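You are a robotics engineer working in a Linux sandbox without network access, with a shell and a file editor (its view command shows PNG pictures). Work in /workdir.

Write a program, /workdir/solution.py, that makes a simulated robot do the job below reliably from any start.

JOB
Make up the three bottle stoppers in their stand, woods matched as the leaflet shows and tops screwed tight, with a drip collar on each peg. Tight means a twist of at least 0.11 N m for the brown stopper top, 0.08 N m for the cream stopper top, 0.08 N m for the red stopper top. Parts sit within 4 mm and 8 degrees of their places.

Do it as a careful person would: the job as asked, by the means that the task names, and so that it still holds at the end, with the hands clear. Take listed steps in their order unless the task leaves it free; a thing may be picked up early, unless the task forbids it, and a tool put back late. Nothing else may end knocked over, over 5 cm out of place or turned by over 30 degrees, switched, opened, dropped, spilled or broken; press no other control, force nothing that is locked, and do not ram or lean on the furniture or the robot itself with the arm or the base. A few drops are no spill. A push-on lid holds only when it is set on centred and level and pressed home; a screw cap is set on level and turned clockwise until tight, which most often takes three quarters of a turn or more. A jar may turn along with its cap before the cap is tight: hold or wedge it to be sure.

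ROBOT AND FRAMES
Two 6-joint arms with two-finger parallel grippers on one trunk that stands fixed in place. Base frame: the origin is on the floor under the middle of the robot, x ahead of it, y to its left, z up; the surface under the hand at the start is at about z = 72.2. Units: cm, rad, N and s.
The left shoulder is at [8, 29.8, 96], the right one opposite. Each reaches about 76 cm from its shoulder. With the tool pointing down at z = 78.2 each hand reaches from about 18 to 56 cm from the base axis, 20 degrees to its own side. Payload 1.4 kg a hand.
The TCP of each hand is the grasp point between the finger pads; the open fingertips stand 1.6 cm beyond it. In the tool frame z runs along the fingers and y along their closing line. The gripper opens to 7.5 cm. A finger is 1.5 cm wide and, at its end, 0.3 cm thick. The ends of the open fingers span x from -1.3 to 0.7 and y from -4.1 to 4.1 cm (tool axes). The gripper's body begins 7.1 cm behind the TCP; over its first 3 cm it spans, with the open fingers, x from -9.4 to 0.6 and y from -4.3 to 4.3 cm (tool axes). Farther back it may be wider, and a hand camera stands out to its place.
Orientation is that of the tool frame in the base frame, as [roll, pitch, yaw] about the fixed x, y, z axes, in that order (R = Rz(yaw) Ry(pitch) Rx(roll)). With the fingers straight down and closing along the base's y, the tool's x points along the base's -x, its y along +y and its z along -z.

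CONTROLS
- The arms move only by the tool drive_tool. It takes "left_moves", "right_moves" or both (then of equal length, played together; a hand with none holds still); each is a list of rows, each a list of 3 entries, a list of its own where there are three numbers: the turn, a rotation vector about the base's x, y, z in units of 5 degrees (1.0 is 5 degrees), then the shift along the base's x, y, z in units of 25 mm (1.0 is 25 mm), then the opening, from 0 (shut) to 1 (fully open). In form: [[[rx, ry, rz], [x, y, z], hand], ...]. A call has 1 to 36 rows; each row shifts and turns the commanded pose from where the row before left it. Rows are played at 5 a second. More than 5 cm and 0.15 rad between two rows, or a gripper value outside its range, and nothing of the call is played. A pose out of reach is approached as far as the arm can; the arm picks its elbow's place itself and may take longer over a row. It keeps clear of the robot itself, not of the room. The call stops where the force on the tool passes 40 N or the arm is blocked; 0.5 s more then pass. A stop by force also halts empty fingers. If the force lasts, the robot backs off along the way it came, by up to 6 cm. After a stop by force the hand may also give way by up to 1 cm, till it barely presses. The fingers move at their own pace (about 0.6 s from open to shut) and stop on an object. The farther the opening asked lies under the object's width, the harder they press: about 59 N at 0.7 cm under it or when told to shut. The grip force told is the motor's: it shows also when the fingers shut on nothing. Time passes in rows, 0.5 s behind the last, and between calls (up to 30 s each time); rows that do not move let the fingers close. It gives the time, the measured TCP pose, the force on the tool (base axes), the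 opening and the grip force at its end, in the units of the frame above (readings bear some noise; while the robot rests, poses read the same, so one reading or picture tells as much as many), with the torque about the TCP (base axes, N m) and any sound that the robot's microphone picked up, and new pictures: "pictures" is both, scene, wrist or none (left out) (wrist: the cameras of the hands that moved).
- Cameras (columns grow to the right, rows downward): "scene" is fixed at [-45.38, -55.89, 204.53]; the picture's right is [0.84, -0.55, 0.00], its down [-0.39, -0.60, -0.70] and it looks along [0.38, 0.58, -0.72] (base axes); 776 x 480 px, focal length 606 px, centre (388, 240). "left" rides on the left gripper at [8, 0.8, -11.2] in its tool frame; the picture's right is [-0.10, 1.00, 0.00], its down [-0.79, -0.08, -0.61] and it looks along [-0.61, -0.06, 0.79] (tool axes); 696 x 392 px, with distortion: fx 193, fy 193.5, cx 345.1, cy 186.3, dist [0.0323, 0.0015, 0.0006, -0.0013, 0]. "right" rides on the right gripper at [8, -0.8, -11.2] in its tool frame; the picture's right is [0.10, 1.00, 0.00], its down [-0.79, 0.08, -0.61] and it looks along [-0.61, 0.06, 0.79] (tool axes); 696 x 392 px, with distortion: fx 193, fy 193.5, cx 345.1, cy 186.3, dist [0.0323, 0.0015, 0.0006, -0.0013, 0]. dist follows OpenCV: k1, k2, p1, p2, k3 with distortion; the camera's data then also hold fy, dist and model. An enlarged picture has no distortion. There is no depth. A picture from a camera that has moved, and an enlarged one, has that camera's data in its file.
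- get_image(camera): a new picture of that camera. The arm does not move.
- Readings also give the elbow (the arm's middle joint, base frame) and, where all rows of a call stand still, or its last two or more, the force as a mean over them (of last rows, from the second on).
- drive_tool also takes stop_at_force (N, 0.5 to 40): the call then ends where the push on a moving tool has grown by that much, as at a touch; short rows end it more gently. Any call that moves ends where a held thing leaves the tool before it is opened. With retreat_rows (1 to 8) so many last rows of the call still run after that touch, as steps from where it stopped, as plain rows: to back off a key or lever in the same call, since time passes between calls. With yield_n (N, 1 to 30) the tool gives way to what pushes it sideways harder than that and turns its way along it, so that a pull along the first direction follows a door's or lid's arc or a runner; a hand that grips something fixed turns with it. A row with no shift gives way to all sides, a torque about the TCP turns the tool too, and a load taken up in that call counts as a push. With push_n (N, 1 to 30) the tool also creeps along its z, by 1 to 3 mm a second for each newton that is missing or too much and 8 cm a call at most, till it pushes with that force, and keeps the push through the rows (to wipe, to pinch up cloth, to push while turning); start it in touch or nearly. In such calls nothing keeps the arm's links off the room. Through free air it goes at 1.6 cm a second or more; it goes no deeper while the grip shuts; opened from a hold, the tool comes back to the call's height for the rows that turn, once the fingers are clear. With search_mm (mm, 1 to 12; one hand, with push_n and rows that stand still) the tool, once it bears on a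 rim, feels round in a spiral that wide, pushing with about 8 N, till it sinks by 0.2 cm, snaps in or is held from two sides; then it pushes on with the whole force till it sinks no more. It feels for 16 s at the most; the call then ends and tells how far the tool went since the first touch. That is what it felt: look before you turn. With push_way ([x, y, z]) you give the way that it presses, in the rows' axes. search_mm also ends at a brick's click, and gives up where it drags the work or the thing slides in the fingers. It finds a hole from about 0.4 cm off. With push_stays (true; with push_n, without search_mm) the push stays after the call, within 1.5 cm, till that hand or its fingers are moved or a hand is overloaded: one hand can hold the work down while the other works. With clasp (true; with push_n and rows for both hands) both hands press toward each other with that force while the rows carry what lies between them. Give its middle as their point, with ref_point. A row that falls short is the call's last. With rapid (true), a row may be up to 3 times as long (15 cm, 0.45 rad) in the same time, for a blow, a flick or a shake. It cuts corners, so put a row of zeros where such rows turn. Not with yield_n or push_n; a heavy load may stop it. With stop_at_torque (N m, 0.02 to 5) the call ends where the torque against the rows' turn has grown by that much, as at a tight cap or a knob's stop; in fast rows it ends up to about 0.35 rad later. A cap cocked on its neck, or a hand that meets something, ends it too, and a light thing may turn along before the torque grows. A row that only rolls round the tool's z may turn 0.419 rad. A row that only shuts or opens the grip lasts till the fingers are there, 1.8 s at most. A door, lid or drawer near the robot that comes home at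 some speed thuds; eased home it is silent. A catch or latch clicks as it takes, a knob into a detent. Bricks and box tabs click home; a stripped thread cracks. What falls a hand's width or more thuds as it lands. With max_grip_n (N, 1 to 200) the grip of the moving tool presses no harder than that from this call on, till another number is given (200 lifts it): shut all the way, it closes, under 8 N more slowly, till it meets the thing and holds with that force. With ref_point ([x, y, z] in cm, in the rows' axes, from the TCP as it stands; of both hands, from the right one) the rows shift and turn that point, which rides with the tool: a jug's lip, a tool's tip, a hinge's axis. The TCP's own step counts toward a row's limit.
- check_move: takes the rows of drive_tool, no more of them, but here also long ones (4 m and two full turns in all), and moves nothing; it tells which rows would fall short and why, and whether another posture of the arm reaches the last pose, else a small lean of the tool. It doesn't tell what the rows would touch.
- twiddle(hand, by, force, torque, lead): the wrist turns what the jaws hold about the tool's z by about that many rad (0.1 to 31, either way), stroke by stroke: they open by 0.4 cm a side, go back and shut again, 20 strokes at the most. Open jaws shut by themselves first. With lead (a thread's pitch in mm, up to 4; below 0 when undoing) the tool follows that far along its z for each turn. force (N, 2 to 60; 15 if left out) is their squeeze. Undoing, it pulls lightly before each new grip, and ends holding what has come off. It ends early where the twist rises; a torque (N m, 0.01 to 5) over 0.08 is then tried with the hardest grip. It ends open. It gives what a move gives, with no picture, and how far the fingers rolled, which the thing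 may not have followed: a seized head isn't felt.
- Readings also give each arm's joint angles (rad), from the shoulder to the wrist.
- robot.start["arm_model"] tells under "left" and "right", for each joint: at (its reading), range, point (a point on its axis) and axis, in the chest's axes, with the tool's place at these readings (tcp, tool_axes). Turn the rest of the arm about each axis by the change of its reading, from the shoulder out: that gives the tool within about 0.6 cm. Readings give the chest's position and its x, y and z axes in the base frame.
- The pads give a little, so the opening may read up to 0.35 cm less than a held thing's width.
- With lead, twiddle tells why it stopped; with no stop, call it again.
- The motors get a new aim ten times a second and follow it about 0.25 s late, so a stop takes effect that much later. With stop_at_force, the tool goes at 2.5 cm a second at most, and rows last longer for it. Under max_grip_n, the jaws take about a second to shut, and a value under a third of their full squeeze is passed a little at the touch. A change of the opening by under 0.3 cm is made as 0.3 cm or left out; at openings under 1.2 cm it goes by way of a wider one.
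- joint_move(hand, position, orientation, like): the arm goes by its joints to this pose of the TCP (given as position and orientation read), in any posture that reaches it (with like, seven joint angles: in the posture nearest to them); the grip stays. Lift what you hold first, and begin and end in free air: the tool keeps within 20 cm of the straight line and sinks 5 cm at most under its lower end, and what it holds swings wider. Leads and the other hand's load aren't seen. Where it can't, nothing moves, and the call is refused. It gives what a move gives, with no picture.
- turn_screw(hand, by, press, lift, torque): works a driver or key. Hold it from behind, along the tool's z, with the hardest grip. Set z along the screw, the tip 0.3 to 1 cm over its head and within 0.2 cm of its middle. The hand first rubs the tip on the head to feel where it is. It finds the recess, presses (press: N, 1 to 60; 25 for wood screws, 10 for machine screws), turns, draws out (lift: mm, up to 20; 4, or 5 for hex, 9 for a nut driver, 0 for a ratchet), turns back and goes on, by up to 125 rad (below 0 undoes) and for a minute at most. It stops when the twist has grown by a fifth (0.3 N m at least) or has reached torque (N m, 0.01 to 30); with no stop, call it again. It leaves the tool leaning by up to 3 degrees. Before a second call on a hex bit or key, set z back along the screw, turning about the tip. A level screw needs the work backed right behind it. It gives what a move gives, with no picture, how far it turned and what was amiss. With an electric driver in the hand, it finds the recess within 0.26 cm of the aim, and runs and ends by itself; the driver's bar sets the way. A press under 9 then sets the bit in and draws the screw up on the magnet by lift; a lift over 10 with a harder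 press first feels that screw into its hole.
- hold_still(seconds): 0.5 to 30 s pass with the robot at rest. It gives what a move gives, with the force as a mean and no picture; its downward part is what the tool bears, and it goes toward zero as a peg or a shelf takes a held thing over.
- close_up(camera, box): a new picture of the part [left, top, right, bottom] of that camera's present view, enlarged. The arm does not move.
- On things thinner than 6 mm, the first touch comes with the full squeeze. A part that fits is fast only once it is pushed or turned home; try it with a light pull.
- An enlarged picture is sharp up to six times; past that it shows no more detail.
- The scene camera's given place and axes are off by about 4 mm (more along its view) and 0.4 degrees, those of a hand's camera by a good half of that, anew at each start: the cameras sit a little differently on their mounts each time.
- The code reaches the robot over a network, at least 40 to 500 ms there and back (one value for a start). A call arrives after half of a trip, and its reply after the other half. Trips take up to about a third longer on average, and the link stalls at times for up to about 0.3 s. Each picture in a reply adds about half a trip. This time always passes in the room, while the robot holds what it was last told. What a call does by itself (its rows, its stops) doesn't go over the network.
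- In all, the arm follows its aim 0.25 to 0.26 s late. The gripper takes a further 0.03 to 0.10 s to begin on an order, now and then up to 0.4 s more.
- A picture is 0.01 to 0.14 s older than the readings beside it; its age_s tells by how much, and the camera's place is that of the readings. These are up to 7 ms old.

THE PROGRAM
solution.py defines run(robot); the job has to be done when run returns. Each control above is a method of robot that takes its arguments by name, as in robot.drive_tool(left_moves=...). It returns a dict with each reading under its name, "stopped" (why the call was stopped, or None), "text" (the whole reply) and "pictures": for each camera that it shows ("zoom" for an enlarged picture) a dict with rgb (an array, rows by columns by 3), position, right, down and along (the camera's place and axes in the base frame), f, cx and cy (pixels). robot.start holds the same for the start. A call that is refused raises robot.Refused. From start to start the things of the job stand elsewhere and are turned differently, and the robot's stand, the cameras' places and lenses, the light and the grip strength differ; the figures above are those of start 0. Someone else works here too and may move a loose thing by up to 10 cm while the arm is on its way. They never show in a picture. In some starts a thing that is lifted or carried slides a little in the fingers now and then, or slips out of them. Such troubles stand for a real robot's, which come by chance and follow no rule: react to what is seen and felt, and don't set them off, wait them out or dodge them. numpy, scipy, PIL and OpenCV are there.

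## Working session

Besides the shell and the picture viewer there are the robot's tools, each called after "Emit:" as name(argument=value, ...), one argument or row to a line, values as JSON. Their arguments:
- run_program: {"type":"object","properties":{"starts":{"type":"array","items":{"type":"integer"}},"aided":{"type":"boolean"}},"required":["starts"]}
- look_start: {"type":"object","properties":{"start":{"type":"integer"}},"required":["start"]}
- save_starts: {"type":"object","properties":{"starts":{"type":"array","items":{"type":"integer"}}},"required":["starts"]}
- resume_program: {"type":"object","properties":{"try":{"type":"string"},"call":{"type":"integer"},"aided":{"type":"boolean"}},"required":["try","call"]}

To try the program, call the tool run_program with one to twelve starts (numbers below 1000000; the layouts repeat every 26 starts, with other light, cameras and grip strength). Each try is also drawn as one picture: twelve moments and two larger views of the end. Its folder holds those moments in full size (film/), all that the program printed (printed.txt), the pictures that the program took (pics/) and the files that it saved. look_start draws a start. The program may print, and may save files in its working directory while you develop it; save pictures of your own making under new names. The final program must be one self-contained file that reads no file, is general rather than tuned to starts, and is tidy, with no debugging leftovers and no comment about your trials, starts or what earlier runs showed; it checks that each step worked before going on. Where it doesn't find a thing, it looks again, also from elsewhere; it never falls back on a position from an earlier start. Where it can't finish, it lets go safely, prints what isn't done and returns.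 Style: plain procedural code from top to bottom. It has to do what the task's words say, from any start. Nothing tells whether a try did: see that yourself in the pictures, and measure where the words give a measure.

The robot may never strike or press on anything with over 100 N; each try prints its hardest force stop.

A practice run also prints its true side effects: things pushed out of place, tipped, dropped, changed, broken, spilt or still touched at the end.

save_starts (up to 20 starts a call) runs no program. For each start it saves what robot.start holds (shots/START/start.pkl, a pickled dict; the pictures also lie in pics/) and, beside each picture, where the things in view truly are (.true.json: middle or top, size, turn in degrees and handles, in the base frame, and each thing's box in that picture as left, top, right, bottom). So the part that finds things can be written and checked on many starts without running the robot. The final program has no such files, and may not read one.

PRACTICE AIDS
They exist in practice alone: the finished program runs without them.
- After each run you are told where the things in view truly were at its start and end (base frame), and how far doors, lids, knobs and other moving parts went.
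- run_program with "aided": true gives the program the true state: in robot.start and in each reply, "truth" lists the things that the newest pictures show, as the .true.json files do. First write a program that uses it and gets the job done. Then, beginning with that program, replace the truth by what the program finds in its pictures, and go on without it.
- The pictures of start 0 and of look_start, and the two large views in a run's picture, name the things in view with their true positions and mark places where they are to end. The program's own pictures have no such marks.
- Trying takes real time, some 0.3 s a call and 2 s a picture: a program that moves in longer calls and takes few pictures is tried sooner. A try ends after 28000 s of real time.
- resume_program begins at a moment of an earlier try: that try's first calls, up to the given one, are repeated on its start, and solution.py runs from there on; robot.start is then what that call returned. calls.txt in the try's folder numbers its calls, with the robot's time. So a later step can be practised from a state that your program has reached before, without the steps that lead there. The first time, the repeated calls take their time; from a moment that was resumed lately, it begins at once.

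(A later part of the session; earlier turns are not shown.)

```bash
cd /workdir; cat src/a_base.py
```

```text
"""Makes up three bottle stoppers in their stand and puts a drip collar on each peg.

Lengths are in cm. Unless said otherwise, places are in the board frame: its origin is the middle of the
parts board's top face, x points away from the robot, y to its left and z up. The hand cameras tie each
arm to that frame: every picture of the board, rack and stand refines a model of the arm's errors.
"""
import itertools
import math

import cv2
import numpy as np
from scipy.spatial.transform import Rotation

UP = np.array([0.0, 0.0, 1.0])
SIDE = {'left': 1.0, 'right': -1.0}
OTHER = {'left': 'right', 'right': 'left'}

# The robot: joint ranges, and what a hand carries, in tool axes.
JOINT_LOW = np.array([-2.58, -1.53, 0.42, -1.535, 0.035, -2.059])
JOINT_HIGH = np.array([3.01, 2.05, 3.05, 1.535, 3.106, 2.059])
WRIST_TO_TCP = np.array([4.4, 0.0, 16.63])
POINTING_DOWN = np.diag([-1.0, 1.0, -1.0])
FULL_OPENING = 7.5

# The furniture of the job.
BOARD_HEIGHT = 73.4
TABLE = -1.2
BOARD = (np.array([-16.0, -40.0, TABLE]), np.array([16.0, 40.0, 0.0]))
RACK = (np.array([-8.8, 20.7, 0.0]), np.array([8.8, 24.3, 4.0]))
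STAND = (np.array([-4.0, -13.5, 0.0]), np.array([4.0, 13.5, 4.2]))
HOLES = {'left': 5.8, 'middle': 0.0, 'right': -5.8}
PEGS = {'left': 11.0, 'right': -11.0}

# The parts are solids of revolution: rows of radius and height, from the end that goes down.
PROFILES = {
    'cone': [(0, 0), (0.33, 0), (0.9, 2.9), (0.95, 3.8), (1.25, 3.8), (1.25, 5.2), (0.4, 5.2), (0.4, 7.9), (0, 7.9)],
    'ring': [(0.44, 0), (1.58, 0), (1.58, 1.6), (0.44, 1.6)],
    'collar': [(1.6, 0), (2.4, 0), (2.4, 2.0), (1.6, 2.0)],
    'red top': [(0, 0), (1.3, 0), (1.7, 2.0), (1.7, 2.9), (1.38, 3.7), (0, 3.7)],
    'brown top': [(0, 0), (1.3, 0), (1.1, 1.0), (1.6, 1.9), (1.8, 2.8), (1.4, 3.8), (0.7, 4.3), (0, 4.4)],
    'cream top': [(0, 0), (1.2, 0), (1.6, 1.0), (1.7, 2.0), (1.5, 3.3), (0.9, 4.5), (0, 4.9)],
    'peg': [(0, 0), (1.5, 0), (1.5, 2.4), (0, 2.4)]}

world = {}
arms = {}


class Trouble(Exception):
    """A step did not work out; the caller looks again and tries anew."""


# ---------------------------------------------------------------- geometry

def unit(v):
    return v / (np.linalg.norm(v, axis=-1, keepdims=True) + 1e-12)


def rotation(vector):
    """The matrix of a rotation vector, or the matrices of rows of them."""
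    vector = np.array(vector, float)
    return cv2.Rodrigues(vector)[0] if vector.ndim == 1 else Rotation.from_rotvec(vector).as_matrix()


def rotation_vector(matrix):
    skew = np.array([matrix[2, 1] - matrix[1, 2], matrix[0, 2] - matrix[2, 0], matrix[1, 0] - matrix[0, 1]])
    if np.trace(matrix) < -0.99:
        return cv2.Rodrigues(np.array(matrix))[0].ravel()
    return unit(skew) * math.atan2(np.linalg.norm(skew), np.trace(matrix) - 1)


def about_axis(axis, angle):
    """The matrix (or matrices) of a turn about the x (0), y (1) or z (2) axis."""
    a, b = (axis + 1) % 3, (axis + 2) % 3
    matrix = np.zeros(np.shape(angle) + (3, 3))
    matrix[..., axis, axis] = 1
    matrix[..., a, a] = matrix[..., b, b] = np.cos(angle)
    matrix[..., b, a] = np.sin(angle)
    matrix[..., a, b] = -matrix[..., b, a]
    return matrix


def about_x(angle):
    return about_axis(0, angle)


def about_y(angle):
    return about_axis(1, angle)


def about_z(angle):
    return about_axis(2, angle)


def tool_axes(heading, lean):
    """Tool axes with a level closing line; the fingers lean from straight down toward the heading (degrees)."""
    return about_z(np.radians(heading)) @ about_y(-np.radians(lean)) @ POINTING_DOWN


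def direction(heading, tilt):
    """The unit vector that is tilted from straight up toward the heading (degrees)."""
    return about_z(np.radians(heading)) @ about_y(np.radians(tilt)) @ UP


def angle_between(a, b):
    return math.degrees(math.atan2(np.linalg.norm(np.cross(a, b)), np.dot(a, b)))


def swing(a, b):
    """The shortest rotation that takes direction a to direction b."""
    pivot = np.cross(a, b)
    if np.linalg.norm(pivot) < 1e-6:
        pivot = np.cross(a, [0.3, 0.9, 0.1])
    return rotation(unit(pivot) * math.radians(angle_between(a, b)))


def compose(a, b):
    """Pose b, given in frame a. A pose is a pair of a position and a matrix of axes, or of stacks of them."""
    return a[0] + (a[1] @ b[0][..., None])[..., 0], a[1] @ b[1]


def inverse(a):
    back = np.swapaxes(a[1], -1, -2)
    return -(back @ a[0][..., None])[..., 0], back


def shifted(pose, step):
    return pose[0] + step, pose[1]


def turned(pose, point, matrix):
    return point + matrix @ (pose[0] - point), matrix @ pose[1]


def difference(a, b):
    """The shift and the rotation vector that lead from pose a to pose b."""
    return np.r_[b[0] - a[0], rotation_vector(b[1] @ a[1].T)]


def nudged(pose, change):
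    return pose[0] + change[:3], rotation(change[3:6]) @ pose[1]


def surface_height(point):
    return 0.0 if abs(point[0]) < BOARD[1][0] and abs(point[1]) < BOARD[1][1] else TABLE


# ---------------------------------------------------------------- the arms' kinematics and errors

def link_frames(hand, q, errors=None):
    """The frames from the arm's foot to its TCP; errors holds a small shift and turn ahead of each joint."""
    side, q = SIDE[hand], q.T
    links = [(about_z(-side * q[0]), (2, 0, 0)), (about_y(q[1]), (0, 0, 26.4)),
             (about_y(q[2] - math.pi / 2), (24.5, 0, 6)), (about_y(q[3] - math.pi / 2), (0, 0, -7.4)),
             (about_x(side * (q[4] - math.pi / 2)), (0, 0, 0)), (about_z(side * q[5]) @ POINTING_DOWN, WRIST_TO_TCP)]
    position, axes = np.array([6, 30 * side, 96.0]), np.eye(3)
    frames = []
    for i, (turn, offset) in enumerate(links):
        if errors is not None:
            position, axes = position + axes @ errors[i, :3], axes @ rotation(errors[i, 3:])
        frames.append((position, axes))
        axes = axes @ turn
        position = position + axes @ offset
    return frames + [(position, axes)]


def solve_joints(hand, pose):
    """The joint angles for a pose (or many) as the motors read it; not numbers beyond the arm's length."""
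    side = SIDE[hand]
    x, y, z = np.moveaxis(pose[0] - pose[1] @ WRIST_TO_TCP - (6, 30 * side, 96.0), -1, 0)
    swivel = np.arctan2(y, x)
    m = np.moveaxis(about_z(-swivel) @ pose[1] @ POINTING_DOWN, (-2, -1), (0, 1))
    pitch, yaw, roll = np.arctan2(m[0, 2], m[2, 2]), np.arcsin(np.clip(-m[1, 2], -1, 1)), np.arctan2(m[1, 0], m[1, 1])
    out, high = np.hypot(x, y) - 2 + 7.4 * np.sin(pitch), z + 7.4 * np.cos(pitch)
    forearm = math.hypot(24.5, 6)
    bend = (out ** 2 + high ** 2 - 26.4 ** 2 - forearm ** 2) / (2 * 26.4 * forearm)
    bend = np.arccos(np.where(np.abs(bend) <= 1, bend, np.nan))
    shoulder = np.arctan2(out, high) - np.arctan2(forearm * np.sin(bend), 26.4 + forearm * np.cos(bend))
    elbow = bend + math.atan2(6, 24.5)
    return np.stack([-side * swivel, shoulder, elbow, pitch + math.pi - shoulder - elbow,
                     side * yaw + math.pi / 2, side * roll], -1)


def joint_room(q):
    return np.nan_to_num(np.minimum(q - JOINT_LOW, JOINT_HIGH - q).min(-1), nan=-1.0)


def correction(hand, q):
    """The pose that takes what the motors read at these angles to the true place in the board frame."""
    return compose(link_frames(hand, q, arms[hand]['errors'])[-1], inverse(link_frames(hand, q)[-1]))


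def rough_joints(hand, pose):
    """The joint angles that bring the TCP about to a true pose (or many), heeding the chief errors only."""
    errors = arms[hand]['errors']
    foot = np.array([6, 30 * SIDE[hand], 96.0])
    turn = rotation(errors[0, 3:])
    q = solve_joints(hand, ((pose[0] - foot - errors[0, :3]) @ turn + foot, turn.T @ pose[1]))
    return q - (0, errors[1, 4], errors[2, 4], errors[3, 4], SIDE[hand] * errors[4, 3], SIDE[hand] * errors[5, 5])


def reach(hand, pose):
    """The joint angles and the reading that bring the TCP truly to a pose."""
    q = rough_joints(hand, pose)
    for _ in range(3):
        reading = compose(inverse(correction(hand, q if np.isfinite(q).all() else arms[hand]['q'])), pose)
        q = solve_joints(hand, reading)
    return q, reading


def tool_pose(hand):
    return compose(correction(hand, arms[hand]['q']), arms[hand]['reading'])


def expected_eye(hand, q, given):
    """The true pose of a hand camera whose given pose was read at q, and how it depends on the errors."""
    errors = arms[hand]['errors']
    frames = link_frames(hand, q, errors)
    position, axes = compose(frames[-1], compose(inverse(link_frames(hand, q)[-1]), given))
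    tool = frames[-1][1]
    position, axes = position + tool @ errors[6, :3], rotation(tool @ errors[6, 3:]) @ axes
    slopes = np.zeros((6, 7, 6))
    for i, (origin, frame) in enumerate(frames[:-1] + [(position, tool)]):
        slopes[:3, i, :3] = frame if i else np.eye(3)
        slopes[:3, i, 3:] = np.cross(frame.T, position - origin).T
        slopes[3:, i, 3:] = frame
    return (position, axes), slopes.reshape(6, 42)


def calibrate(hand):
    """Fits the arm's errors to the camera poses that were measured so far; later ones count for more."""
    arm = arms[hand]
    spread = np.tile([0.12, 0.12, 0.12, 0.008, 0.008, 0.008], (7, 1))
    spread[0] = arm['foot_spread']
    spread[3, 4], spread[4, 3], spread[5, 5], spread[5, 2] = 0.06, 0.04, 0.07, 0.4
    spread[6] = *arm['mount_spread'], 0.005, 0.005, 0.005
    mean = np.zeros((7, 6))
    mean[0] = arm['foot']
    mean[6, :3] = arm['mount']
    for _ in range(3 if len(arm['sightings']) < 8 else 1):
        matrix = np.diag(spread.ravel() ** -2.0)
        vector = matrix @ (mean - arm['errors']).ravel()
        for age, (q, given, seen, information) in enumerate(arm['sightings'][::-1]):
            eye, slopes = expected_eye(hand, q, given)
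            noise = np.diag([0.03 ** 2] * 3 + [0.0012 ** 2] * 3) * (1 + age / 6)
            weight = np.linalg.inv(np.linalg.inv(information) + noise)
            miss = difference(eye, seen)
            weight /= 1 + (miss @ weight @ miss) / 40 * (len(arm['sightings']) >= 8)
            matrix += slopes.T @ weight @ slopes
            vector += slopes.T @ weight @ miss
        arm['doubt'] = np.linalg.inv(matrix)
        arm['errors'] = arm['errors'] + (arm['doubt'] @ vector).reshape(7, 6)


# ---------------------------------------------------------------- talking to the robot

def take_readings(reply):
    for hand, arm in arms.items():
        if hand + '_position' in reply:
            roll, pitch, yaw = reply[hand + '_orientation']
            arm['reading'] = np.array(reply[hand + '_position'], float), about_z(yaw) @ about_y(pitch) @ about_x(roll)
            arm['q'] = np.delete(np.array(reply[hand + '_joint angles'], float), 2)
            arm['width'] = reply[hand + '_width']


def call(control, **arguments):
    try:
        reply = getattr(world['robot'], control)(**arguments)
    except world['robot'].Refused as refusal:
        raise Trouble(f'{control} was refused: {refusal}') from refusal
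    take_readings(reply)
    dev_call(control, arguments, reply)  #dev
    return reply


def begin(robot):
    world.clear()
    world.update(robot=robot, stand=(np.array([6.0, 0.0, 0.0]), np.eye(3)), parts=[], views=[], leaflet=None)
    for hand in SIDE:
        arms[hand] = dict(errors=np.zeros((7, 6)), sightings=[], mount=np.zeros(3), mount_spread=np.full(3, 0.25),
                          foot=np.array([-47, 0, -BOARD_HEIGHT, 0, 0, 0]), opening=FULL_OPENING, held=None,
                          foot_spread=np.array([20, 20, 0.7, 0.008, 0.008, 0.1]))
        calibrate(hand)
    take_readings(robot.start)
    for arm in arms.values():
        arm['aim'] = arm['reading']


def drive(hand, readings, pace=1.0, rests=1, **options):
    """Drives the aim through poses given as readings; tells the reply of the last call."""
    arm = arms[hand]
    grip = float(np.clip(arm['opening'] / FULL_OPENING, 0, 1))
    steps, aim = [], arm['aim']
    for reading in readings:
        change = difference(aim, reading)
        count = math.ceil(max(np.linalg.norm(change[:3]) / 3.5, np.linalg.norm(change[3:]) / 0.13, 1e-6) / pace)
        steps += [change / count] * count
        aim = reading
    steps += [np.zeros(6)] * rests
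    rows = [[(s[3:] / math.radians(5)).tolist(), (s[:3] / 2.5).tolist(), grip] for s in steps]
    for first in range(0, len(rows), 36):
        reply = call('drive_tool', pictures='none', **{hand + '_moves': rows[first:first + 36]}, **options)
        if reply['stopped']:
            break
    arm['aim'] = arm['reading'] if reply['stopped'] or 'push_n' in options or 'yield_n' in options else aim
    return reply
```

```bash
cd /workdir; cat src/b_vision.py
```

```text
# ---------------------------------------------------------------- cameras

def make_view(picture):
    u, _, v = np.linalg.svd(np.array([picture['right'], picture['down'], picture['along']], float).T)
    return dict(eye=(np.array(picture['position'], float), u @ v), rgb=picture['rgb'],
                focal=np.array([picture['f'], picture.get('fy', picture['f'])]),
                centre=np.array([picture['cx'], picture['cy']]), lens=np.array(picture.get('dist', [0.0] * 5)),
                smooth=cv2.GaussianBlur(picture['rgb'].astype(np.float32), (0, 0), 0.8),
                blocked=np.zeros(picture['rgb'].shape[:2], np.uint8))


def bend_rays(view, x, y):
    k1, k2, p1, p2 = view['lens'][:4]
    r2 = x * x + y * y
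    gain = 1 + k1 * r2 + k2 * r2 * r2
    return x * gain + 2 * p1 * x * y + p2 * (r2 + 2 * x * x), y * gain + p1 * (r2 + 2 * y * y) + 2 * p2 * x * y


def project(view, points, eye=None):
    position, axes = eye or view['eye']
    local = (points - position) @ axes
    depth = np.maximum(local[..., 2], 0.25 * np.linalg.norm(local, axis=-1))
    return np.stack(bend_rays(view, local[..., 0] / depth, local[..., 1] / depth), -1) * view['focal'] + view['centre']


def rays(view, pixels):
    goal = (pixels - view['centre']) / view['focal']
    flat = goal.copy()
    for _ in range(12):
        flat += 0.7 * (goal - np.stack(bend_rays(view, flat[..., 0], flat[..., 1]), -1))
    return unit(np.concatenate([flat, np.ones_like(flat[..., :1])], -1) @ view['eye'][1].T)


def sample(image, pixels):
    flat = pixels.reshape(-1, 2).astype(np.float32)
    rows = np.resize(flat, (len(flat) // 512 + 1, 512, 2)) if len(flat) else np.zeros((1, 512, 2), np.float32)
    values = cv2.remap(image, rows[..., 0], rows[..., 1], cv2.INTER_LINEAR, borderMode=cv2.BORDER_REPLICATE)
    return values.reshape(-1, *image.shape[2:])[:len(flat)].reshape(*pixels.shape[:-1], *image.shape[2:])


def in_picture(view, points):
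    pixels = project(view, points)
    high, wide = view['blocked'].shape
    inside = (pixels > 3).all(-1) & (pixels < (wide - 4, high - 4)).all(-1)
    return inside & (sample(view['blocked'], pixels) == 0)


def behind_box(origin, points, box):
    with np.errstate(divide='ignore', invalid='ignore'):
        a, b = (box[0] + 0.05 - origin) / (points - origin), (box[1] - 0.05 - origin) / (points - origin)
    enter, leave = np.minimum(a, b).max(-1), np.maximum(a, b).min(-1)
    return (enter < leave) & (enter < 0.995) & (leave > 0)


def in_sight(view, points):
    """Which points the picture shows, with the hand, the board, the rack and the stand in the way."""
    origin = view['eye'][0]
    place, axes = world['stand']
    hidden = behind_box(origin, points, RACK) | behind_box(origin, points, BOARD)
    return in_picture(view, points) & ~hidden & ~behind_box((origin - place) @ axes, (points - place) @ axes, STAND)


def hand_view(hand, picture):
    """A hand camera's picture, placed by the arm's model, with the pixels that the gripper covers marked."""
    view = make_view(picture)
    arm = arms[hand]
    view.update(hand=hand, q=arm['q'], given=view['eye'], width=arm['width'], reading=arm['reading'],
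                tool=tool_pose(hand))
    view['eye'] = expected_eye(hand, arm['q'], view['given'])[0]
    half = arm['width'] / 2
    solids = [list(itertools.product((1.6, -9.4), (-6.3, 6.3), (-5.7, -9.0))),
              list(itertools.product((1.0, -8.0), (-4.5, 4.5), (-9.0, -14.0)))]
    for side in (-1, 1):
        solids.append([(x, side * (half + out), z) for x, z, thick in
                       ((0.9, 1.8, 0.5), (-0.7, 1.8, 0.5), (0.9, -4.5, 2.6), (0.9, -6.0, 2.6)) for out in (0.0, thick)])
    for corners in solids:
        pixels = project(view, view['tool'][0] + np.array(corners) @ view['tool'][1].T)
        cv2.fillConvexPoly(view['blocked'], cv2.convexHull(np.round(pixels).astype(np.int32)), 255)
    return view


def photograph(hand):
    return hand_view(hand, call('get_image', camera=hand)['pictures'][hand])


def close_up(view, point, radius):
    """An enlarged picture round a point, taken from where the view was taken."""
    size = np.array(view['blocked'].shape[::-1], float)
    half = size / size[1] * np.clip(1.15 * radius * view['focal'][0] / np.linalg.norm(point - view['eye'][0])
                                    / (unit(point - view['eye'][0]) @ view['eye'][1][:, 2]) ** 2, size[1] / 12, size[1] / 3)
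    middle = np.clip(project(view, point), half, size - half)
    box = [int(round(v)) for v in (*(middle - half), *(middle + half))]
    zoom = hand_view(view['hand'], call('close_up', camera=view['hand'], box=box)['pictures']['zoom'])
    return zoom


# ---------------------------------------------------------------- edges

def edge_normals(view, points, tangents):
    pixels = project(view, points)
    along = unit(project(view, points + 0.02 * tangents) - pixels)
    return pixels, np.stack([along[:, 1], -along[:, 0]], -1)


def find_edges(view, pixels, normals, span):
    """How far along each normal the likeliest edge lies within span pixels, and how strong it is."""
    offsets = np.arange(-math.ceil(span) - 1, math.ceil(span) + 1.1, 0.5)
    along = np.stack([-normals[:, 1], normals[:, 0]], -1)[:, None]
    line = pixels[:, None] + offsets[None, :, None] * normals[:, None]
    profile = sum(sample(view['smooth'], line + k * along) for k in (-1.5, 0, 1.5)) / 3
    steep = np.linalg.norm(profile[:, 2:] - profile[:, :-2], axis=2) * 100 / (50 + profile[:, 1:-1].mean(2))
    before, here, after = steep[:, :-2], steep[:, 1:-1], steep[:, 2:]
    offsets = offsets[2:-2]
    merit = np.minimum(here, 25) * (here >= before) * (here > after) * np.exp(-(offsets / span) ** 2)
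    pick = np.arange(len(pixels)), merit.argmax(1)
    finer = 0.25 * (before[pick] - after[pick]) / np.minimum(before[pick] - 2 * here[pick] + after[pick], -1e-6)
    return offsets[pick[1]] + np.clip(finer, -0.5, 0.5), here[pick] * (merit[pick] > 0)


def robust_step(slopes, offsets, trust, scale, stiffness, pull):
    """The change that moves a model onto its edges, heeding strays little, and what the edges tell of it."""
    change = np.zeros(len(pull))
    for _ in range(5):
        weight = trust / (1 + ((offsets - slopes @ change) / scale) ** 2)
        information = slopes.T @ (slopes * weight[:, None])
        change = np.linalg.solve(information + stiffness, slopes.T @ (weight * offsets) + stiffness @ pull)
    return change, information, offsets - slopes @ change


def box_edges(box, step):
    """Rows of point, tangent and the two faces' normals along the edges of a box, but for its foot."""
    rows = []
    for axis, ends in itertools.product(range(3), itertools.product((0, 1), repeat=2)):
        across = [i for i in range(3) if i != axis]
        if across[1] == 2 and ends[1] == 0:
            continue
        count = max(1, int((box[1][axis] - box[0][axis]) / step))
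        for share in (np.arange(count) + 0.5) / count:
            point = box[0] + share * (box[1] - box[0])
            point[across] = [box[end][i] for i, end in zip(across, ends)]
            rows.append(np.r_[point, np.eye(3)[axis], np.ravel([np.eye(3)[i] * (2 * e - 1) for i, e in zip(across, ends)])])
    return np.array(rows)


def hole_edges(centre, radius):
    return np.array([np.r_[centre + radius * direction(a, 90), direction(a + 90, 90), UP, UP] for a in range(0, 360, 24)])


BOARD_EDGES = np.vstack([box_edges(BOARD, 1.0), box_edges(RACK, 0.8)]
                        + [hole_edges(np.array([x, 22.5, 4.0]), 0.98) for x in (-7, 0, 7)])
STAND_EDGES = np.vstack([box_edges(STAND, 0.6)] + [hole_edges(np.array([0, y, 4.2]), 0.95) for y in HOLES.values()])


def stand_edges():
    place, axes = world['stand']
    edges = (STAND_EDGES.reshape(-1, 3) @ axes.T).reshape(-1, 12)
    edges[:, :3] += place
    return edges


def visible_edges(view, edges):
    back = unit(view['eye'][0] - edges[:, :3])
    facing = np.maximum((back * edges[:, 6:9]).sum(1), (back * edges[:, 9:]).sum(1))
    return edges[(facing > 0.05) & in_sight(view, edges[:, :3])]


def track(view, spans, expected, doubt):
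    """Moves the view's eye till the furniture fits the picture; tells the number and share of edges met."""
    everything = np.vstack([BOARD_EDGES, stand_edges()])
    stiffness = np.linalg.inv(doubt)
    for span in spans:
        edges = visible_edges(view, everything)
        if len(edges) < 25:
            return 0, 0.0, None
        pixels, normals = edge_normals(view, edges[:, :3], edges[:, 3:6])
        offsets, strength = find_edges(view, pixels, normals, span)
        moved = project(view, edges[:, :3], nudged_eyes(view['eye'], 1e-4 * np.eye(6)))
        slopes = ((moved - pixels) * normals).sum(2).T / 1e-4
        change, information, rest = robust_step(slopes, offsets, 1.0 * (strength > 4), 0.17 * span, stiffness,
                                                difference(view['eye'], expected))
        view['eye'] = nudged(view['eye'], change)
    met = (strength > 4) & (np.abs(rest) < 0.7)
    return met.sum(), met.mean(), information + np.diag([0.1] * 3 + [10] * 3)


def nudged_eyes(eye, changes):
    return eye[0] + changes[:, None, :3], rotation(changes[:, 3:]) @ eye[1]


def best_changes(view, changes, blur, count):
    """Those changes of the camera's pose that lay the furniture's edges on the strongest gradients."""
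    soft = cv2.GaussianBlur(view['smooth'], (0, 0), blur) * blur
    free = cv2.erode(np.uint8(view['blocked'] == 0), np.ones((5, 5), np.uint8), borderValue=0)[..., None]
    edges = np.vstack([BOARD_EDGES, stand_edges()])[::2]
    eyes = nudged_eyes(view['eye'], changes)
    pixels = project(view, edges[:, :3], eyes)
    along = unit(project(view, edges[:, :3] + 0.02 * edges[:, 3:6], eyes) - pixels)
    across = (sample(cv2.Sobel(soft, -1, 1, 0) * free, pixels) * along[..., 1:]
              - sample(cv2.Sobel(soft, -1, 0, 1) * free, pixels) * along[..., :1])
    back = eyes[0] - edges[:, :3]
    front = np.maximum((back * edges[:, 6:9]).sum(2), (back * edges[:, 9:]).sum(2)) > 0
    scores = (np.minimum(np.linalg.norm(across, axis=2), 120) * front).sum(1)
    return changes[np.argsort(scores)[::-1][:count]]


def scatter(doubt, count):
    """Changes that cover a covariance, the first of them zero."""
    draws = np.random.default_rng(0).standard_normal((count, len(doubt)))
    draws[0] = 0
    return draws @ np.linalg.cholesky(doubt).T


def sight(view):
    """Measures where a hand's picture was taken from and refines the arm's model with it."""
    hand = view['hand']
    expected, slopes = expected_eye(hand, view['q'], view['given'])
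    doubt = slopes @ arms[hand]['doubt'] @ slopes.T + np.diag([0.12 ** 2] * 3 + [0.005 ** 2] * 3)
    blur = np.sqrt(np.trace(doubt[:3, :3]) + 400 * np.trace(doubt[3:, 3:]))
    view['eye'] = expected
    starts, spans = np.zeros((1, 6)), (5, 3, 2, 2)
    if blur > 0.6:
        starts, spans = scatter(doubt, 800), (12, 8, 8, 6, 5, 4, 3, 2, 2)
        if blur > 8:
            shifts = [np.r_[x, y, 0, 0, 0, yaw] for x in np.arange(-16, 16.1, 2) for y in np.arange(-20, 20.1, 2)
                      for yaw in (-0.1, 0, 0.1)]
            leans = scatter(np.diag([0.5, 0.5, 0.5, 0.04, 0.04, 0.04]) ** 2, 60)
            leans[:, :3] += np.cross(leans[:, 3:], [0, 0, expected[0][2]] - 0.7 * expected[0][2] * expected[1][:, 2] * (1, 1, 0))
            starts = (best_changes(view, np.array(shifts), 6, 50)[:, None] + leans).reshape(-1, 6)
        starts = np.vstack([np.zeros(6), best_changes(view, starts, 3, 4 if blur <= 8 else 10)])
    trials = []
    for start in starts:
        view['eye'] = nudged(expected, start)
        trials.append((*track(view, spans, expected, doubt), view['eye']))
    count, share, information, seen = max(trials, key=lambda trial: trial[0] * trial[1])
    miss = difference(expected, seen)
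    good = count > (120 if blur > 2 else 40) and share > 0.6 and miss @ np.linalg.solve(doubt, miss) < 30
    dev_log('sight', hand, good, round(blur, 2), count, round(share, 2), miss * [1, 1, 1, 57, 57, 57], miss @ np.linalg.solve(doubt, miss))  #dev
    if good:
        arms[hand]['sightings'] = arms[hand]['sightings'][-59:] + [(view['q'], view['given'], seen, information)]
        calibrate(hand)
    view['eye'] = expected_eye(hand, view['q'], view['given'])[0]
    view['tool'] = compose(correction(hand, view['q']), view['reading'])
    return good


def measure_mount(hand, views):
    """Finds how the camera sits on the hand from the dark fingertips, against the brightest of the pictures."""
    bright = np.max([view['smooth'].max(2) for view in views], 0)
    view = views[0]
    eye = compose(inverse(view['reading']), view['given'])
    tips = np.array([[0.65, side * (view['width'] / 2 + 0.17), 1.57] for side in (-1, 1)])
    seen = []
    for pixel in project(view, tips, eye):
        patch = sample(bright, pixel + np.stack(np.meshgrid(np.arange(-18, 18, 0.25), np.arange(-14, 22, 0.25)), -1))
        low, high = np.percentile(patch, (3, 60))
        labels = cv2.connectedComponents(np.uint8(patch < (low + high) / 2))[1]
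        rows, columns = np.nonzero((labels > 0) & np.isin(labels, labels[-1]))
        if high < low + 40 or len(rows) == 0 or rows.min() == 0:
            return
        seen.append(pixel + (columns[rows < rows.min() + 12].mean() / 4 - 18, rows.min() / 4 - 14))
    mount = np.zeros(3)
    for _ in range(3):
        pixels = project(view, tips, shifted(eye, mount))
        slopes = np.array([(project(view, tips, shifted(eye, mount + 0.01 * e)) - pixels).ravel() / 0.01 for e in np.eye(3)])
        mount += np.linalg.lstsq(slopes.T, (seen - pixels).ravel(), rcond=None)[0]
    dev_log('mount', hand, mount, (seen - pixels).ravel(), arms[hand]['errors'][6, :3])  #dev
    if np.linalg.norm(mount) < 1.0:
        arms[hand].update(mount=mount, mount_spread=np.full(3, 0.04))
        calibrate(hand)
```

```bash
cd /workdir; cat src/d_motion.py; cat dev.py; cat build.py; cat exp2.py; cat truth0.py
```

```text
# ---------------------------------------------------------------- keeping clear

def distance_table(profile):
    """The distance to a solid of revolution, by height (from -8) and radius, in steps of a millimetre."""
    corners = np.float32(np.add(profile, (0, 8)))
    return np.array([[-cv2.pointPolygonTest(corners, (r / 10, z / 10), True) for r in range(90)] for z in range(240)])


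DISTANCES = {shape: distance_table(profile) for shape, profile in PROFILES.items()}

# Balls that fill a finger: height along the tool, radius, and places along the tool's x.
FINGER = [(1.45, 0.15, (0.55, 0.1, -0.4)), (0.8, 0.22, (0.5, -0.3, -1.05)), (0.0, 0.28, (0.45, -0.6, -1.7)),
          (-1.0, 0.38, (0.35, -0.7, -1.7, -2.6)), (-2.0, 0.6, (0.1, -1.2, -2.4, -3.4)),
          (-3.3, 0.85, (-0.1, -1.8, -3.5, -5.2)), (-5.1, 1.2, (-0.5, -2.8, -5.0, -6.8, -8.4))]
PALM = ([(x, y, -7.8, 1.3) for x in (0, -2.7, -5.4, -8.1) for y in (-4.8, -2.4, 0, 2.4, 4.8)]
        + [(-4.4, 0, -11.5, 3.0), (-4.4, 0, -16.6, 4.0), (-4.4, 0, -22.0, 4.5), (2, 0, -12, 1.5), (5.5, 0, -12.5, 1.5)])


def hand_balls(hand, opening):
    """Rows of centre and radius, in tool axes, of balls that fill a hand."""
    fingers = [(x, side * (opening / 2 + r), z, r) for z, r, xs in FINGER for x in xs for side in (-1, 1)]
    return np.array(fingers + PALM + [(9, 0.8 * SIDE[hand], -12.5, 1.9)])


def part_balls(shape, pose):
    """Small balls round the skin of a part that has the given pose."""
    points = [r * direction(a, 90) + z * UP for r, z in PROFILES[shape] if r > 0 for a in range(0, 360, 45)]
    return np.c_[pose[0] + np.array(points) @ pose[1].T, np.zeros(len(points))]


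def box_distance(points, box):
    out = np.maximum(box[0] - points, points - box[1])
    return np.linalg.norm(np.maximum(out, 0), axis=-1) + np.minimum(out.max(-1), 0)


def part_distance(points, shape, pose):
    offset = points - pose[0]
    height = offset @ pose[1][:, 2]
    radius = np.sqrt(np.maximum((offset * offset).sum(-1) - height ** 2, 0))
    return DISTANCES[shape][np.clip(np.rint(height * 10) + 80, 0, 239).astype(int),
                            np.minimum(np.rint(radius * 10), 89).astype(int)]


def on_stand(y, z):
    return compose(world['stand'], (np.array([0.0, y, z]), np.eye(3)))


def gaps(poses, balls, skip=()):
    """For each pose, the least gap from the balls to the surfaces below and to everything else."""
    points = poses[0][..., None, :] + balls[:, :3] @ np.swapaxes(poses[1], -1, -2)
    radii = balls[:, 3]
    local = (points - world['stand'][0]) @ world['stand'][1]
    below = np.minimum(points[..., 2] - TABLE, box_distance(points, BOARD))
    below = np.minimum(below, np.where(np.abs(local[..., :2]).__lt__(STAND[1][:2]).all(-1), local[..., 2] - STAND[1][2], 9))
    beside = np.minimum(box_distance(points, RACK), box_distance(local, (STAND[0], STAND[1] - 0.6 * UP)))
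    things = [('peg', on_stand(y, STAND[1][2]), 0) for name, y in PEGS.items() if name not in skip]
    things += [(part['shape'], part['pose'], part['doubt']) for part in world['parts']
               if part['name'] not in skip and part['pose'] is not None]
    low, high = points.reshape(-1, 3).min(0) - 12, points.reshape(-1, 3).max(0) + 12
    for shape, pose, doubt in things:
        if (pose[0] > low).all() and (pose[0] < high).all():
            beside = np.minimum(beside, part_distance(points, shape, pose) - doubt)
    if world['leaflet'] is not None:
        frame, box = world['leaflet']
        beside = np.minimum(beside, box_distance((points - frame[0]) @ frame[1], box))
    return (below - radii).min(-1), (beside - radii).min(-1)


def loaded_balls(hand):
    arm = arms[hand]
    balls = hand_balls(hand, max(arm['opening'], arm['width']))
    return balls if arm['held'] is None else np.vstack([balls, part_balls(arm['held']['shape'], arm['hold'])])


# ---------------------------------------------------------------- moving

def joint_path(start, goal):
    return np.linspace(start, goal, int(np.abs(goal - start).max() / 0.06) + 2)


def route(hand, goal):
    """Joint angles that lead to the goal by way of raised poses, keeping well clear of everything."""
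    arm = arms[hand]
    balls = loaded_balls(hand)
    foot = link_frames(hand, goal, arm['errors'])[0][0]

    def clear(q):
        return np.minimum(*gaps(link_frames(hand, q, arm['errors'])[-1], balls))

    def raised(q):
        pose = link_frames(hand, q, arm['errors'])[-1]
        back = unit((foot - pose[0]) * (1, 1, 0))
        lifts = [rough_joints(hand, shifted(pose, up * UP + pull * back))
                 for up, pull in ((3, 0), (6, 0), (6, 3), (10, 0), (10, 4), (14, 2), (14, 8), (20, 12))]
        return [q] + [lift for lift in lifts if joint_room(lift) > 0.02]

    def fault(a, b, ends):
        path = joint_path(a, b)
        places = link_frames(hand, path, arm['errors'])[-1][0]
        wanted = np.min([gap - 0.15 + 0.2 * np.linalg.norm((places - place) * (1.5, 1.5, 0.2), axis=1)
                         for place, gap in ends], 0)
        return max(0.0, (np.minimum(wanted, 3.0) - clear(path)).max())

    ends = [(link_frames(hand, q, arm['errors'])[-1][0], clear(q)) for q in (arm['q'], goal)]
    ups = [(q, fault(arm['q'], q, ends)) for q in raised(arm['q'])]
    downs = [(q, fault(q, goal, ends)) for q in raised(goal)]
    ways = [(30 * (f + g) + np.abs(np.diff([arm['q'], a, b, goal], axis=0)).max(1).sum(), a, b)
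            for a, f in ups for b, g in downs]
    best = (math.inf,)
    for cost, a, b in sorted(ways, key=lambda way: way[0]):
        if cost < best[0]:
            best = min(best, (cost + 30 * fault(a, b, ends), a, b), key=lambda way: way[0])
    dev_log('  route', hand, best[0]) if best[0] > 8 else None  #dev
    if best[0] > 60:
        raise Trouble('no clear way for the arm')
    return [arm['q'], best[1], best[2], goal]


def travel_to_joints(hand, goal):
    stops = route(hand, goal)
    readings = []
    for a, b in zip(stops, stops[1:]):
        if np.abs(a - b).max() > 1e-6:
            readings += list(zip(*link_frames(hand, joint_path(a, b)[1:])[-1])) + [link_frames(hand, b)[-1]]
    if readings and drive(hand, readings)['stopped']:
        raise Trouble('the arm was stopped on its way')


def travel(hand, pose):
    """Brings the TCP to a pose through free air."""
    q = reach(hand, pose)[0]
    if joint_room(q) < 0:
        raise Trouble('a pose is out of reach')
    travel_to_joints(hand, q)


def move(hand, pose, pace=0.4, **options):
    """Moves the TCP straight to a pose; the aim keeps the lead that it has over the reading."""
    arm = arms[hand]
    lead = np.clip(difference(arm['reading'], arm['aim']), -LEAD, LEAD)
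    return drive(hand, [nudged(reach(hand, pose)[1], lead)], pace, **options)


LEAD = np.array([0.8, 0.8, 0.8, 0.03, 0.03, 0.03])


def settle(hand, pose, within=0.08, tries=4):
    """Works the TCP up to a pose against the joints' friction and sag."""
    arm = arms[hand]
    reading = reach(hand, pose)[1]
    for _ in range(tries):
        miss = difference(arm['reading'], reading)
        if np.linalg.norm(miss[:3]) < within and np.linalg.norm(miss[3:]) < 0.02:
            break
        lead = np.clip(difference(reading, arm['aim']) + 0.8 * miss, -2 * LEAD, 2 * LEAD)
        drive(hand, [nudged(reading, lead)], 0.4, rests=0)
        dev_log('  settle', miss[:3], '->', difference(arm['reading'], reading) * [1, 1, 1, 57, 57, 57], 'lead', lead[:3])  #dev


def grip(hand, opening, **options):
    arms[hand]['opening'] = opening
    return drive(hand, [], **options)


STIFFNESS = np.array([8000, 8000, 8000, 1000, 1000, 1000])


def pressing(hand, pose, point, push, twist=0.0):
    """The aim under which the tool, held up at a pose, pushes (N) at a point and twists (N cm) about the upright."""
    q = reach(hand, pose)[0]
    if joint_room(q) < 0:
        raise Trouble('a pose is out of reach')
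    frames = link_frames(hand, q + np.vstack([np.zeros(6), 1e-4 * np.eye(6)]), arms[hand]['errors'])[-1]
    slopes = np.array([difference((frames[0][0], frames[1][0]), (p, r)) for p, r in zip(*frames)][1:]) / 1e-4
    torques = slopes @ np.r_[push, np.cross(point - pose[0], push) + twist * UP]
    return link_frames(hand, q + torques / STIFFNESS)[-1]
import pickle as _pickle, time as _time, os as _os
np.set_printoptions(precision=2, suppress=True, linewidth=220)
_dev = dict(n=0, time=0, truth=None, t0=_time.time(), quiet=False, offline=False)
def dev_log(*a):
    s = ' '.join(str(np.round(x, 2)) if isinstance(x, (float, np.floating)) else str(x) for x in a)
    if _dev['offline']:
        if not _dev['quiet']: print(s)
        return
    with open('log.txt', 'a') as f: f.write(f"[{_dev['n']} {_dev['time']:.0f}s] {s}\n")
def dev_call(control, arguments, reply):
    _dev['n'] += 1
    _dev['time'] = reply.get('time', _dev['time'])
    if reply.get('truth'): _dev['truth'] = reply['truth']
    extra = [l for l in reply['text'].split('\n') if not l.startswith(('time', 'left', 'right', 'chest', 'pictures', 'truth')) and 'times; it has' not in l and not l.startswith('taken') and l.strip()]
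    if reply['stopped'] or extra: dev_log('  call', control, {k: v for k, v in arguments.items() if 'moves' not in k and k != 'pictures'}, 'STOPPED' if reply['stopped'] else '', '|'.join(extra)[:300])
def dev_slim(view):
    return {k: (cv2.imencode('.png', v)[1] if k in ('rgb', 'blocked') else v) for k, v in view.items() if k not in ('smooth', 'cache')}
def dev_fat(view):
    v = dict(view); v['rgb'] = cv2.imdecode(v['rgb'], -1); v['blocked'] = cv2.imdecode(v['blocked'], -1)
    v['smooth'] = cv2.GaussianBlur(v['rgb'].astype(np.float32), (0, 0), 0.8); return v
def dev_save(name, obj):
    _pickle.dump(obj, open(name + '.pkl', 'wb'))

class _Offline:
    class Refused(Exception): pass
    def __init__(self, start): self.start = start
def dev_offline(start=0):
    _dev['offline'] = True
    begin(_Offline(_pickle.load(open(f'/workdir/shots/{start}/start.pkl', 'rb'))))
def dev_truth(hand=None, show=True):
    """truth in the board frame"""
    out = []
    for t in _dev['truth'] or []:
        if 'board' in t['name']: _dev['board'] = np.array(t['centre'][:2] + [73.4])
    for t in _dev['truth'] or []:
        out.append(dict(t, c=np.array(t['centre']) - _dev['board']))
    return out
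def dev_near(point, radius=6):
    return '; '.join(f"{t['name'].split()[0]} {t['name'].split()[-1]} {t['c']} y{t['yaw']:.0f} t{t['tilt']}" for t in dev_truth() if np.linalg.norm((t['c'] - point)[:2]) < radius and 'board' not in t['name'] or 'stand' in t['name'])
def dev_state(name):
    dev_save(name + '_%d' % _dev['n'], dict(arms=arms, world={k: ([dev_slim(x) for x in v] if k == 'views' else v) for k, v in world.items() if k != 'robot'}, n=_dev['n'], board=_dev.get('board')))
def dev_resume(robot, path):
    d = _pickle.load(open(path, 'rb'))
    begin(robot); arms.update(d['arms']); world.update(d.get('world', {})); _dev['n'] = d.get('n', 0); _dev['board'] = d.get('board')
    if 'world' in d: world['views'] = [dev_fat(v) for v in world['views']]
    old = {h: arms[h]['reading'] for h in arms}
    take_readings(robot.start)
    for h in arms:
        off = difference(old[h], arms[h]['reading'])
        if np.abs(off).max() > 0.3: arms[h]['aim'] = arms[h]['reading']; dev_log('resume differs', h, off)
    return d

def look(hand, point, tag, zoom=None, see=True):
    v = photograph(hand)
    if see: sight(v)
    dev_log(tag, 'tcp', tool_pose(hand)[0], 'w', arms[hand]['width'], dev_near(point))
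    if zoom is not None: close_up(v, zoom, 4)
    return v
def force(hand, r): return np.r_[r[hand+'_ft_force'], r[hand+'_ft_torque']]
def gp(axis_point, heading, lean, pad=1.0):
    R = tool_axes(heading, lean)
    return axis_point - pad*R[:, 2], R
def dev_park(hand):
    s = SIDE[hand]; travel_to_joints(hand, solve_joints(hand, (np.array([22, 48*s, 97.]), tool_axes(35*s, 0))))

def true_of(name):
    return [t for t in dev_truth() if name in t['name']]
def servo(hand, goal, within=0.06, tries=6):
    arm = arms[hand]
    for i in range(tries):
        miss = goal[0] - tool_pose(hand)[0]
        if np.linalg.norm(miss[:2]) < within and abs(miss[2]) < 0.2: break
        if abs(miss[2]) < 0.12: miss[2] = 0
        drive(hand, [shifted(arm['aim'], 0.8*miss)], 0.4, rests=0)
    dev_log('  servo', i, goal[0] - tool_pose(hand)[0])
import sys, glob, re
final = '--final' in sys.argv
extra = [a for a in sys.argv[1:] if not a.startswith('--')]
text = '\n\n'.join(open(f).read().rstrip('\n') + '\n' for f in sorted(glob.glob('src/*.py')))
if final:
    text = ''.join(l for l in text.splitlines(True) if not l.rstrip().endswith('#dev'))
    text = re.sub(r'\n{4,}', '\n\n\n', text)
else:
    text += '\n\n' + open('dev.py').read()
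open('core.py', 'w').write(text)
for f in extra:
    text += '\n\n' + open(f).read()
open('solution.py', 'w').write(text)
compile(text, 'solution.py', 'exec')
FIRST_LOOK = [(33, 17, 97, -15, 8), (30, 8, 97, -30, 5), (36, 26, 97, -25, 15)]
SURVEY = [(-12, 28, 19, -5, -8), (-3, 35, 18, -35, 0), (4, 27, 18, -10, 5), (3, 16, 18, 35, 10), (4, 5, 19, -25, 10), (-7, 6, 20, -70, 0), (-9, 18, 20, 55, 0)]
def joint_path(hand, q):
    q0 = arms[hand]['q']; n = int(np.abs(q-q0).max()/0.1)+1
    return [link_frames(hand, q0+(q-q0)*(i+1)/n)[-1] for i in range(n)]
def park(hand):
    s = SIDE[hand]
    drive(hand, joint_path(hand, solve_joints(hand, (np.array([22, 48*s, 97.]), tool_axes(35*s, 0)))))
def run(robot):
    begin(robot)
    truth = {}
    def note():
        for t in _dev['truth'] or []: truth[t['name'], tuple(t['centre'])] = t
    park('right')
    views = []
    for hand in SIDE:
        s = SIDE[hand]
        for x, y, z, h, l in FIRST_LOOK:
            drive(hand, joint_path(hand, solve_joints(hand, (np.array([x, y*s, z]), tool_axes(h*s, l)))))
            v = photograph(hand); note()
            if sight(v): break
        views.append(v)
        for x, y, z, h, l in SURVEY:
            for more in range(0, 50, 5):
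                q = reach(hand, (np.array([x, y*s, z]), tool_axes(h*s, l+more)))[0]
                if joint_room(q) > 0.05: break
            else:
                dev_log('skip'); continue
            drive(hand, joint_path(hand, q))
            v = photograph(hand); note()
            sight(v)
            views.append(v)
        if hand == 'left':
            park(hand)
            arms['right'].update(foot=arms['left']['errors'][0].copy(), foot_spread=np.array([1.5,1.5,.7,.008,.008,.02])); calibrate('right')
    for v in views: v['eye'] = expected_eye(v['hand'], v['q'], v['given'])[0]
    dev_save('survey', dict(views=[dev_slim(v) for v in views], arms=arms, truth=list(truth.values())))
import json,glob,numpy as np
def truth(st):
    T={}
    for f in glob.glob(f'/workdir/shots/{st}/pics/*.true.json'):
        for t in json.load(open(f))['things']: T[t['name'],tuple(t['centre'])]=t
    return list(T.values())
def board_of(T):
    b=[t for t in T if 'board' in t['name']]
    if b: return np.array(b[0]['centre'][:2]+[73.4])
    s=[t for t in T if 'stand' in t['name']]
    if s: return np.array([s[0]['centre'][0]-6,s[0]['centre'][1],73.4])
```

```bash
cd /workdir; ls runs; for d in runs/016_start*; do echo $d $(grep -c 'sight' $d/log.txt) bad:$(grep 'sight' $d/log.txt | grep -c False); done; python -c "
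import pickle
d=pickle.load(open('runs/016_start10/survey.pkl','rb'))
for t in d['truth']: print(t)
print(d['views'][0].keys())
"
```

```text
002_start1
004_start5
005_start16
005_start2
005_start5
006_start5
007_start16
007_start25
008_start0
008_start1
008_start2
008_start3
009_start2
010_start2
011_start2
012_start2
013_start2
014_start2
015_start2
016_start10
016_start12
016_start14
016_start15
016_start17
016_start18
016_start19
016_start20
016_start22
016_start23
016_start24
016_start25
runs/016_start10 16 bad:1
runs/016_start12 16 bad:0
runs/016_start14 16 bad:0
runs/016_start15 16 bad:2
runs/016_start17 16 bad:0
runs/016_start18 16 bad:0
runs/016_start19 16 bad:0
runs/016_start20 16 bad:0
runs/016_start22 16 bad:0
runs/016_start23 16 bad:0
runs/016_start24 16 bad:0
runs/016_start25 16 bad:0
{'name': 'steel stopper cone', 'centre': [28.0, 20.0, 77.3], 'size': [2.5, 2.5, 7.9], 'yaw': -74.0, 'tilt': 0, 'foot_top_z': [73.4, 81.3]}
{'name': 'cream spacer ring', 'centre': [29.4, 30.0, 74.2], 'size': [3.2, 3.0, 1.6], 'yaw': 1.0, 'tilt': 0, 'foot_top_z': [73.4, 75.0]}
{'name': 'steel stopper cone', 'centre': [63.5, 18.2, 73.4], 'size': [2.5, 2.5, 7.9], 'yaw': -93.0, 'tilt': 90, 'foot_top_z': [71.7, 75.2]}
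{'name': 'red spacer ring', 'centre': [38.1, 32.4, 74.2], 'size': [3.2, 3.0, 1.6], 'yaw': 146.0, 'tilt': 0, 'foot_top_z': [73.4, 75.0]}
{'name': 'steel stopper cone', 'centre': [45.4, 30.8, 77.3], 'size': [2.5, 2.5, 7.9], 'yaw': -51.0, 'tilt': 0, 'foot_top_z': [73.4, 81.3]}
{'name': 'brown spacer ring', 'centre': [42.9, 22.9, 74.2], 'size': [3.2, 3.0, 1.6], 'yaw': 162.0, 'tilt': 0, 'foot_top_z': [73.4, 75.0]}
{'name': 'wide drip collar', 'centre': [59.2, -23.5, 74.2], 'size': [4.8, 4.8, 2.0], 'yaw': 34.0, 'tilt': 27, 'foot_top_z': [71.8, 76.6]}
{'name': 'wide drip collar', 'centre': [32.3, -43.6, 74.4], 'size': [4.8, 4.8, 2.0], 'yaw': 135.0, 'tilt': 0, 'foot_top_z': [73.4, 75.4]}
{'name': 'brown stopper top', 'centre': [28.5, -10.3, 75.1], 'size': [3.6, 3.6, 4.4], 'yaw': 44.0, 'tilt': 72, 'foot_top_z': [72.1, 78.0]}
{'name': 'cream stopper top', 'centre': [33.2, -26.4, 75.1], 'size': [3.4, 3.4, 4.9], 'yaw': -22.0, 'tilt': 90, 'foot_top_z': [72.9, 77.3]}
{'name': 'red stopper top', 'centre': [41.6, -24.3, 75.2], 'size': [3.4, 3.4, 3.7], 'yaw': -126.0, 'tilt': 0, 'foot_top_z': [73.4, 77.1]}
{'name': 'stopper parts board', 'centre': [42.5, -6.0, 74.8], 'size': [80.0, 32.0, 5.2], 'yaw': -90.0, 'tilt': 0, 'foot_top_z': [72.2, 77.4]}
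{'name': 'walnut stopper stand', 'centre': [48.5, -6.0, 76.7], 'size': [27.0, 8.0, 6.6], 'yaw': -90.0, 'tilt': 0, 'foot_top_z': [73.4, 80.0]}
{'name': 'stopper set leaflet', 'centre': [79.7, -3.3, 85.5], 'size': [42.0, 19.3, 26.5], 'yaw': -79.0, 'tilt': 0, 'foot_top_z': [72.2, 98.7]}
dict_keys(['eye', 'rgb', 'focal', 'centre', 'lens', 'blocked', 'hand', 'q', 'given', 'width', 'reading', 'tool'])
```

```bash
cd /workdir; cat mont.py; ls runs/016_start10/pics | head -50; python mont.py runs/016_start10/pics 3 0.8 '*left.png'
```

```text
import sys,cv2,glob,numpy as np
# mont.py dir cols scale names...
d=sys.argv[1]; cols=int(sys.argv[2]); sc=float(sys.argv[3])
ims=[]
for n in sys.argv[4:]:
    for f in sorted(glob.glob(f'{d}/{n}*.png')):
        im=cv2.resize(cv2.imread(f),(int(696*sc),int(392*sc)),interpolation=cv2.INTER_AREA); cv2.putText(im,f.split('/')[-1][:-4],(3,12),0,0.45,(255,0,255)); ims.append(im)
while len(ims)%cols: ims.append(ims[0]*0)
cv2.imwrite('/workdir/v/m.png',np.vstack([np.hstack(ims[i:i+cols]) for i in range(0,len(ims),cols)]))
000_left.json
000_left.png
000_right.json
000_right.png
000_scene.json
000_scene.png
004_left.json
004_left.png
006_left.json
006_left.png
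009_left.json
009_left.png
011_left.json
011_left.png
014_left.json
014_left.png
016_left.json
016_left.png
019_left.json
019_left.png
021_left.json
021_left.png
026_right.json
026_right.png
028_right.json
028_right.png
031_right.json
031_right.png
033_right.json
033_right.png
036_right.json
036_right.png
038_right.json
038_right.png
041_right.json
041_right.png
043_right.json
043_right.pngTraceback (most recent call last):
  File "/workdir/mont.py", line 9, in <module>
    cv2.imwrite('/workdir/v/m.png',np.vstack([np.hstack(ims[i:i+cols]) for i in range(0,len(ims),cols)]))
                                   ~~~~~~~~~^^^^^^^^^^^^^^^^^^^^^^^^^^^^^^^^^^^^^^^^^^^^^^^^^^^^^^^^^^^^
    return _nx.concatenate(arrs, 0, dtype=dtype, casting=casting)
           ~~~~~~~~~~~~~~~^^^^^^^^^^^^^^^^^^^^^^^^^^^^^^^^^^^^^^^
ValueError: need at least one array to concatenate
```

```bash
cd /workdir; python mont.py runs/016_start10/pics 3 0.9 '*[1-9]_left' '000_scene'
```

```text
(no output)
```

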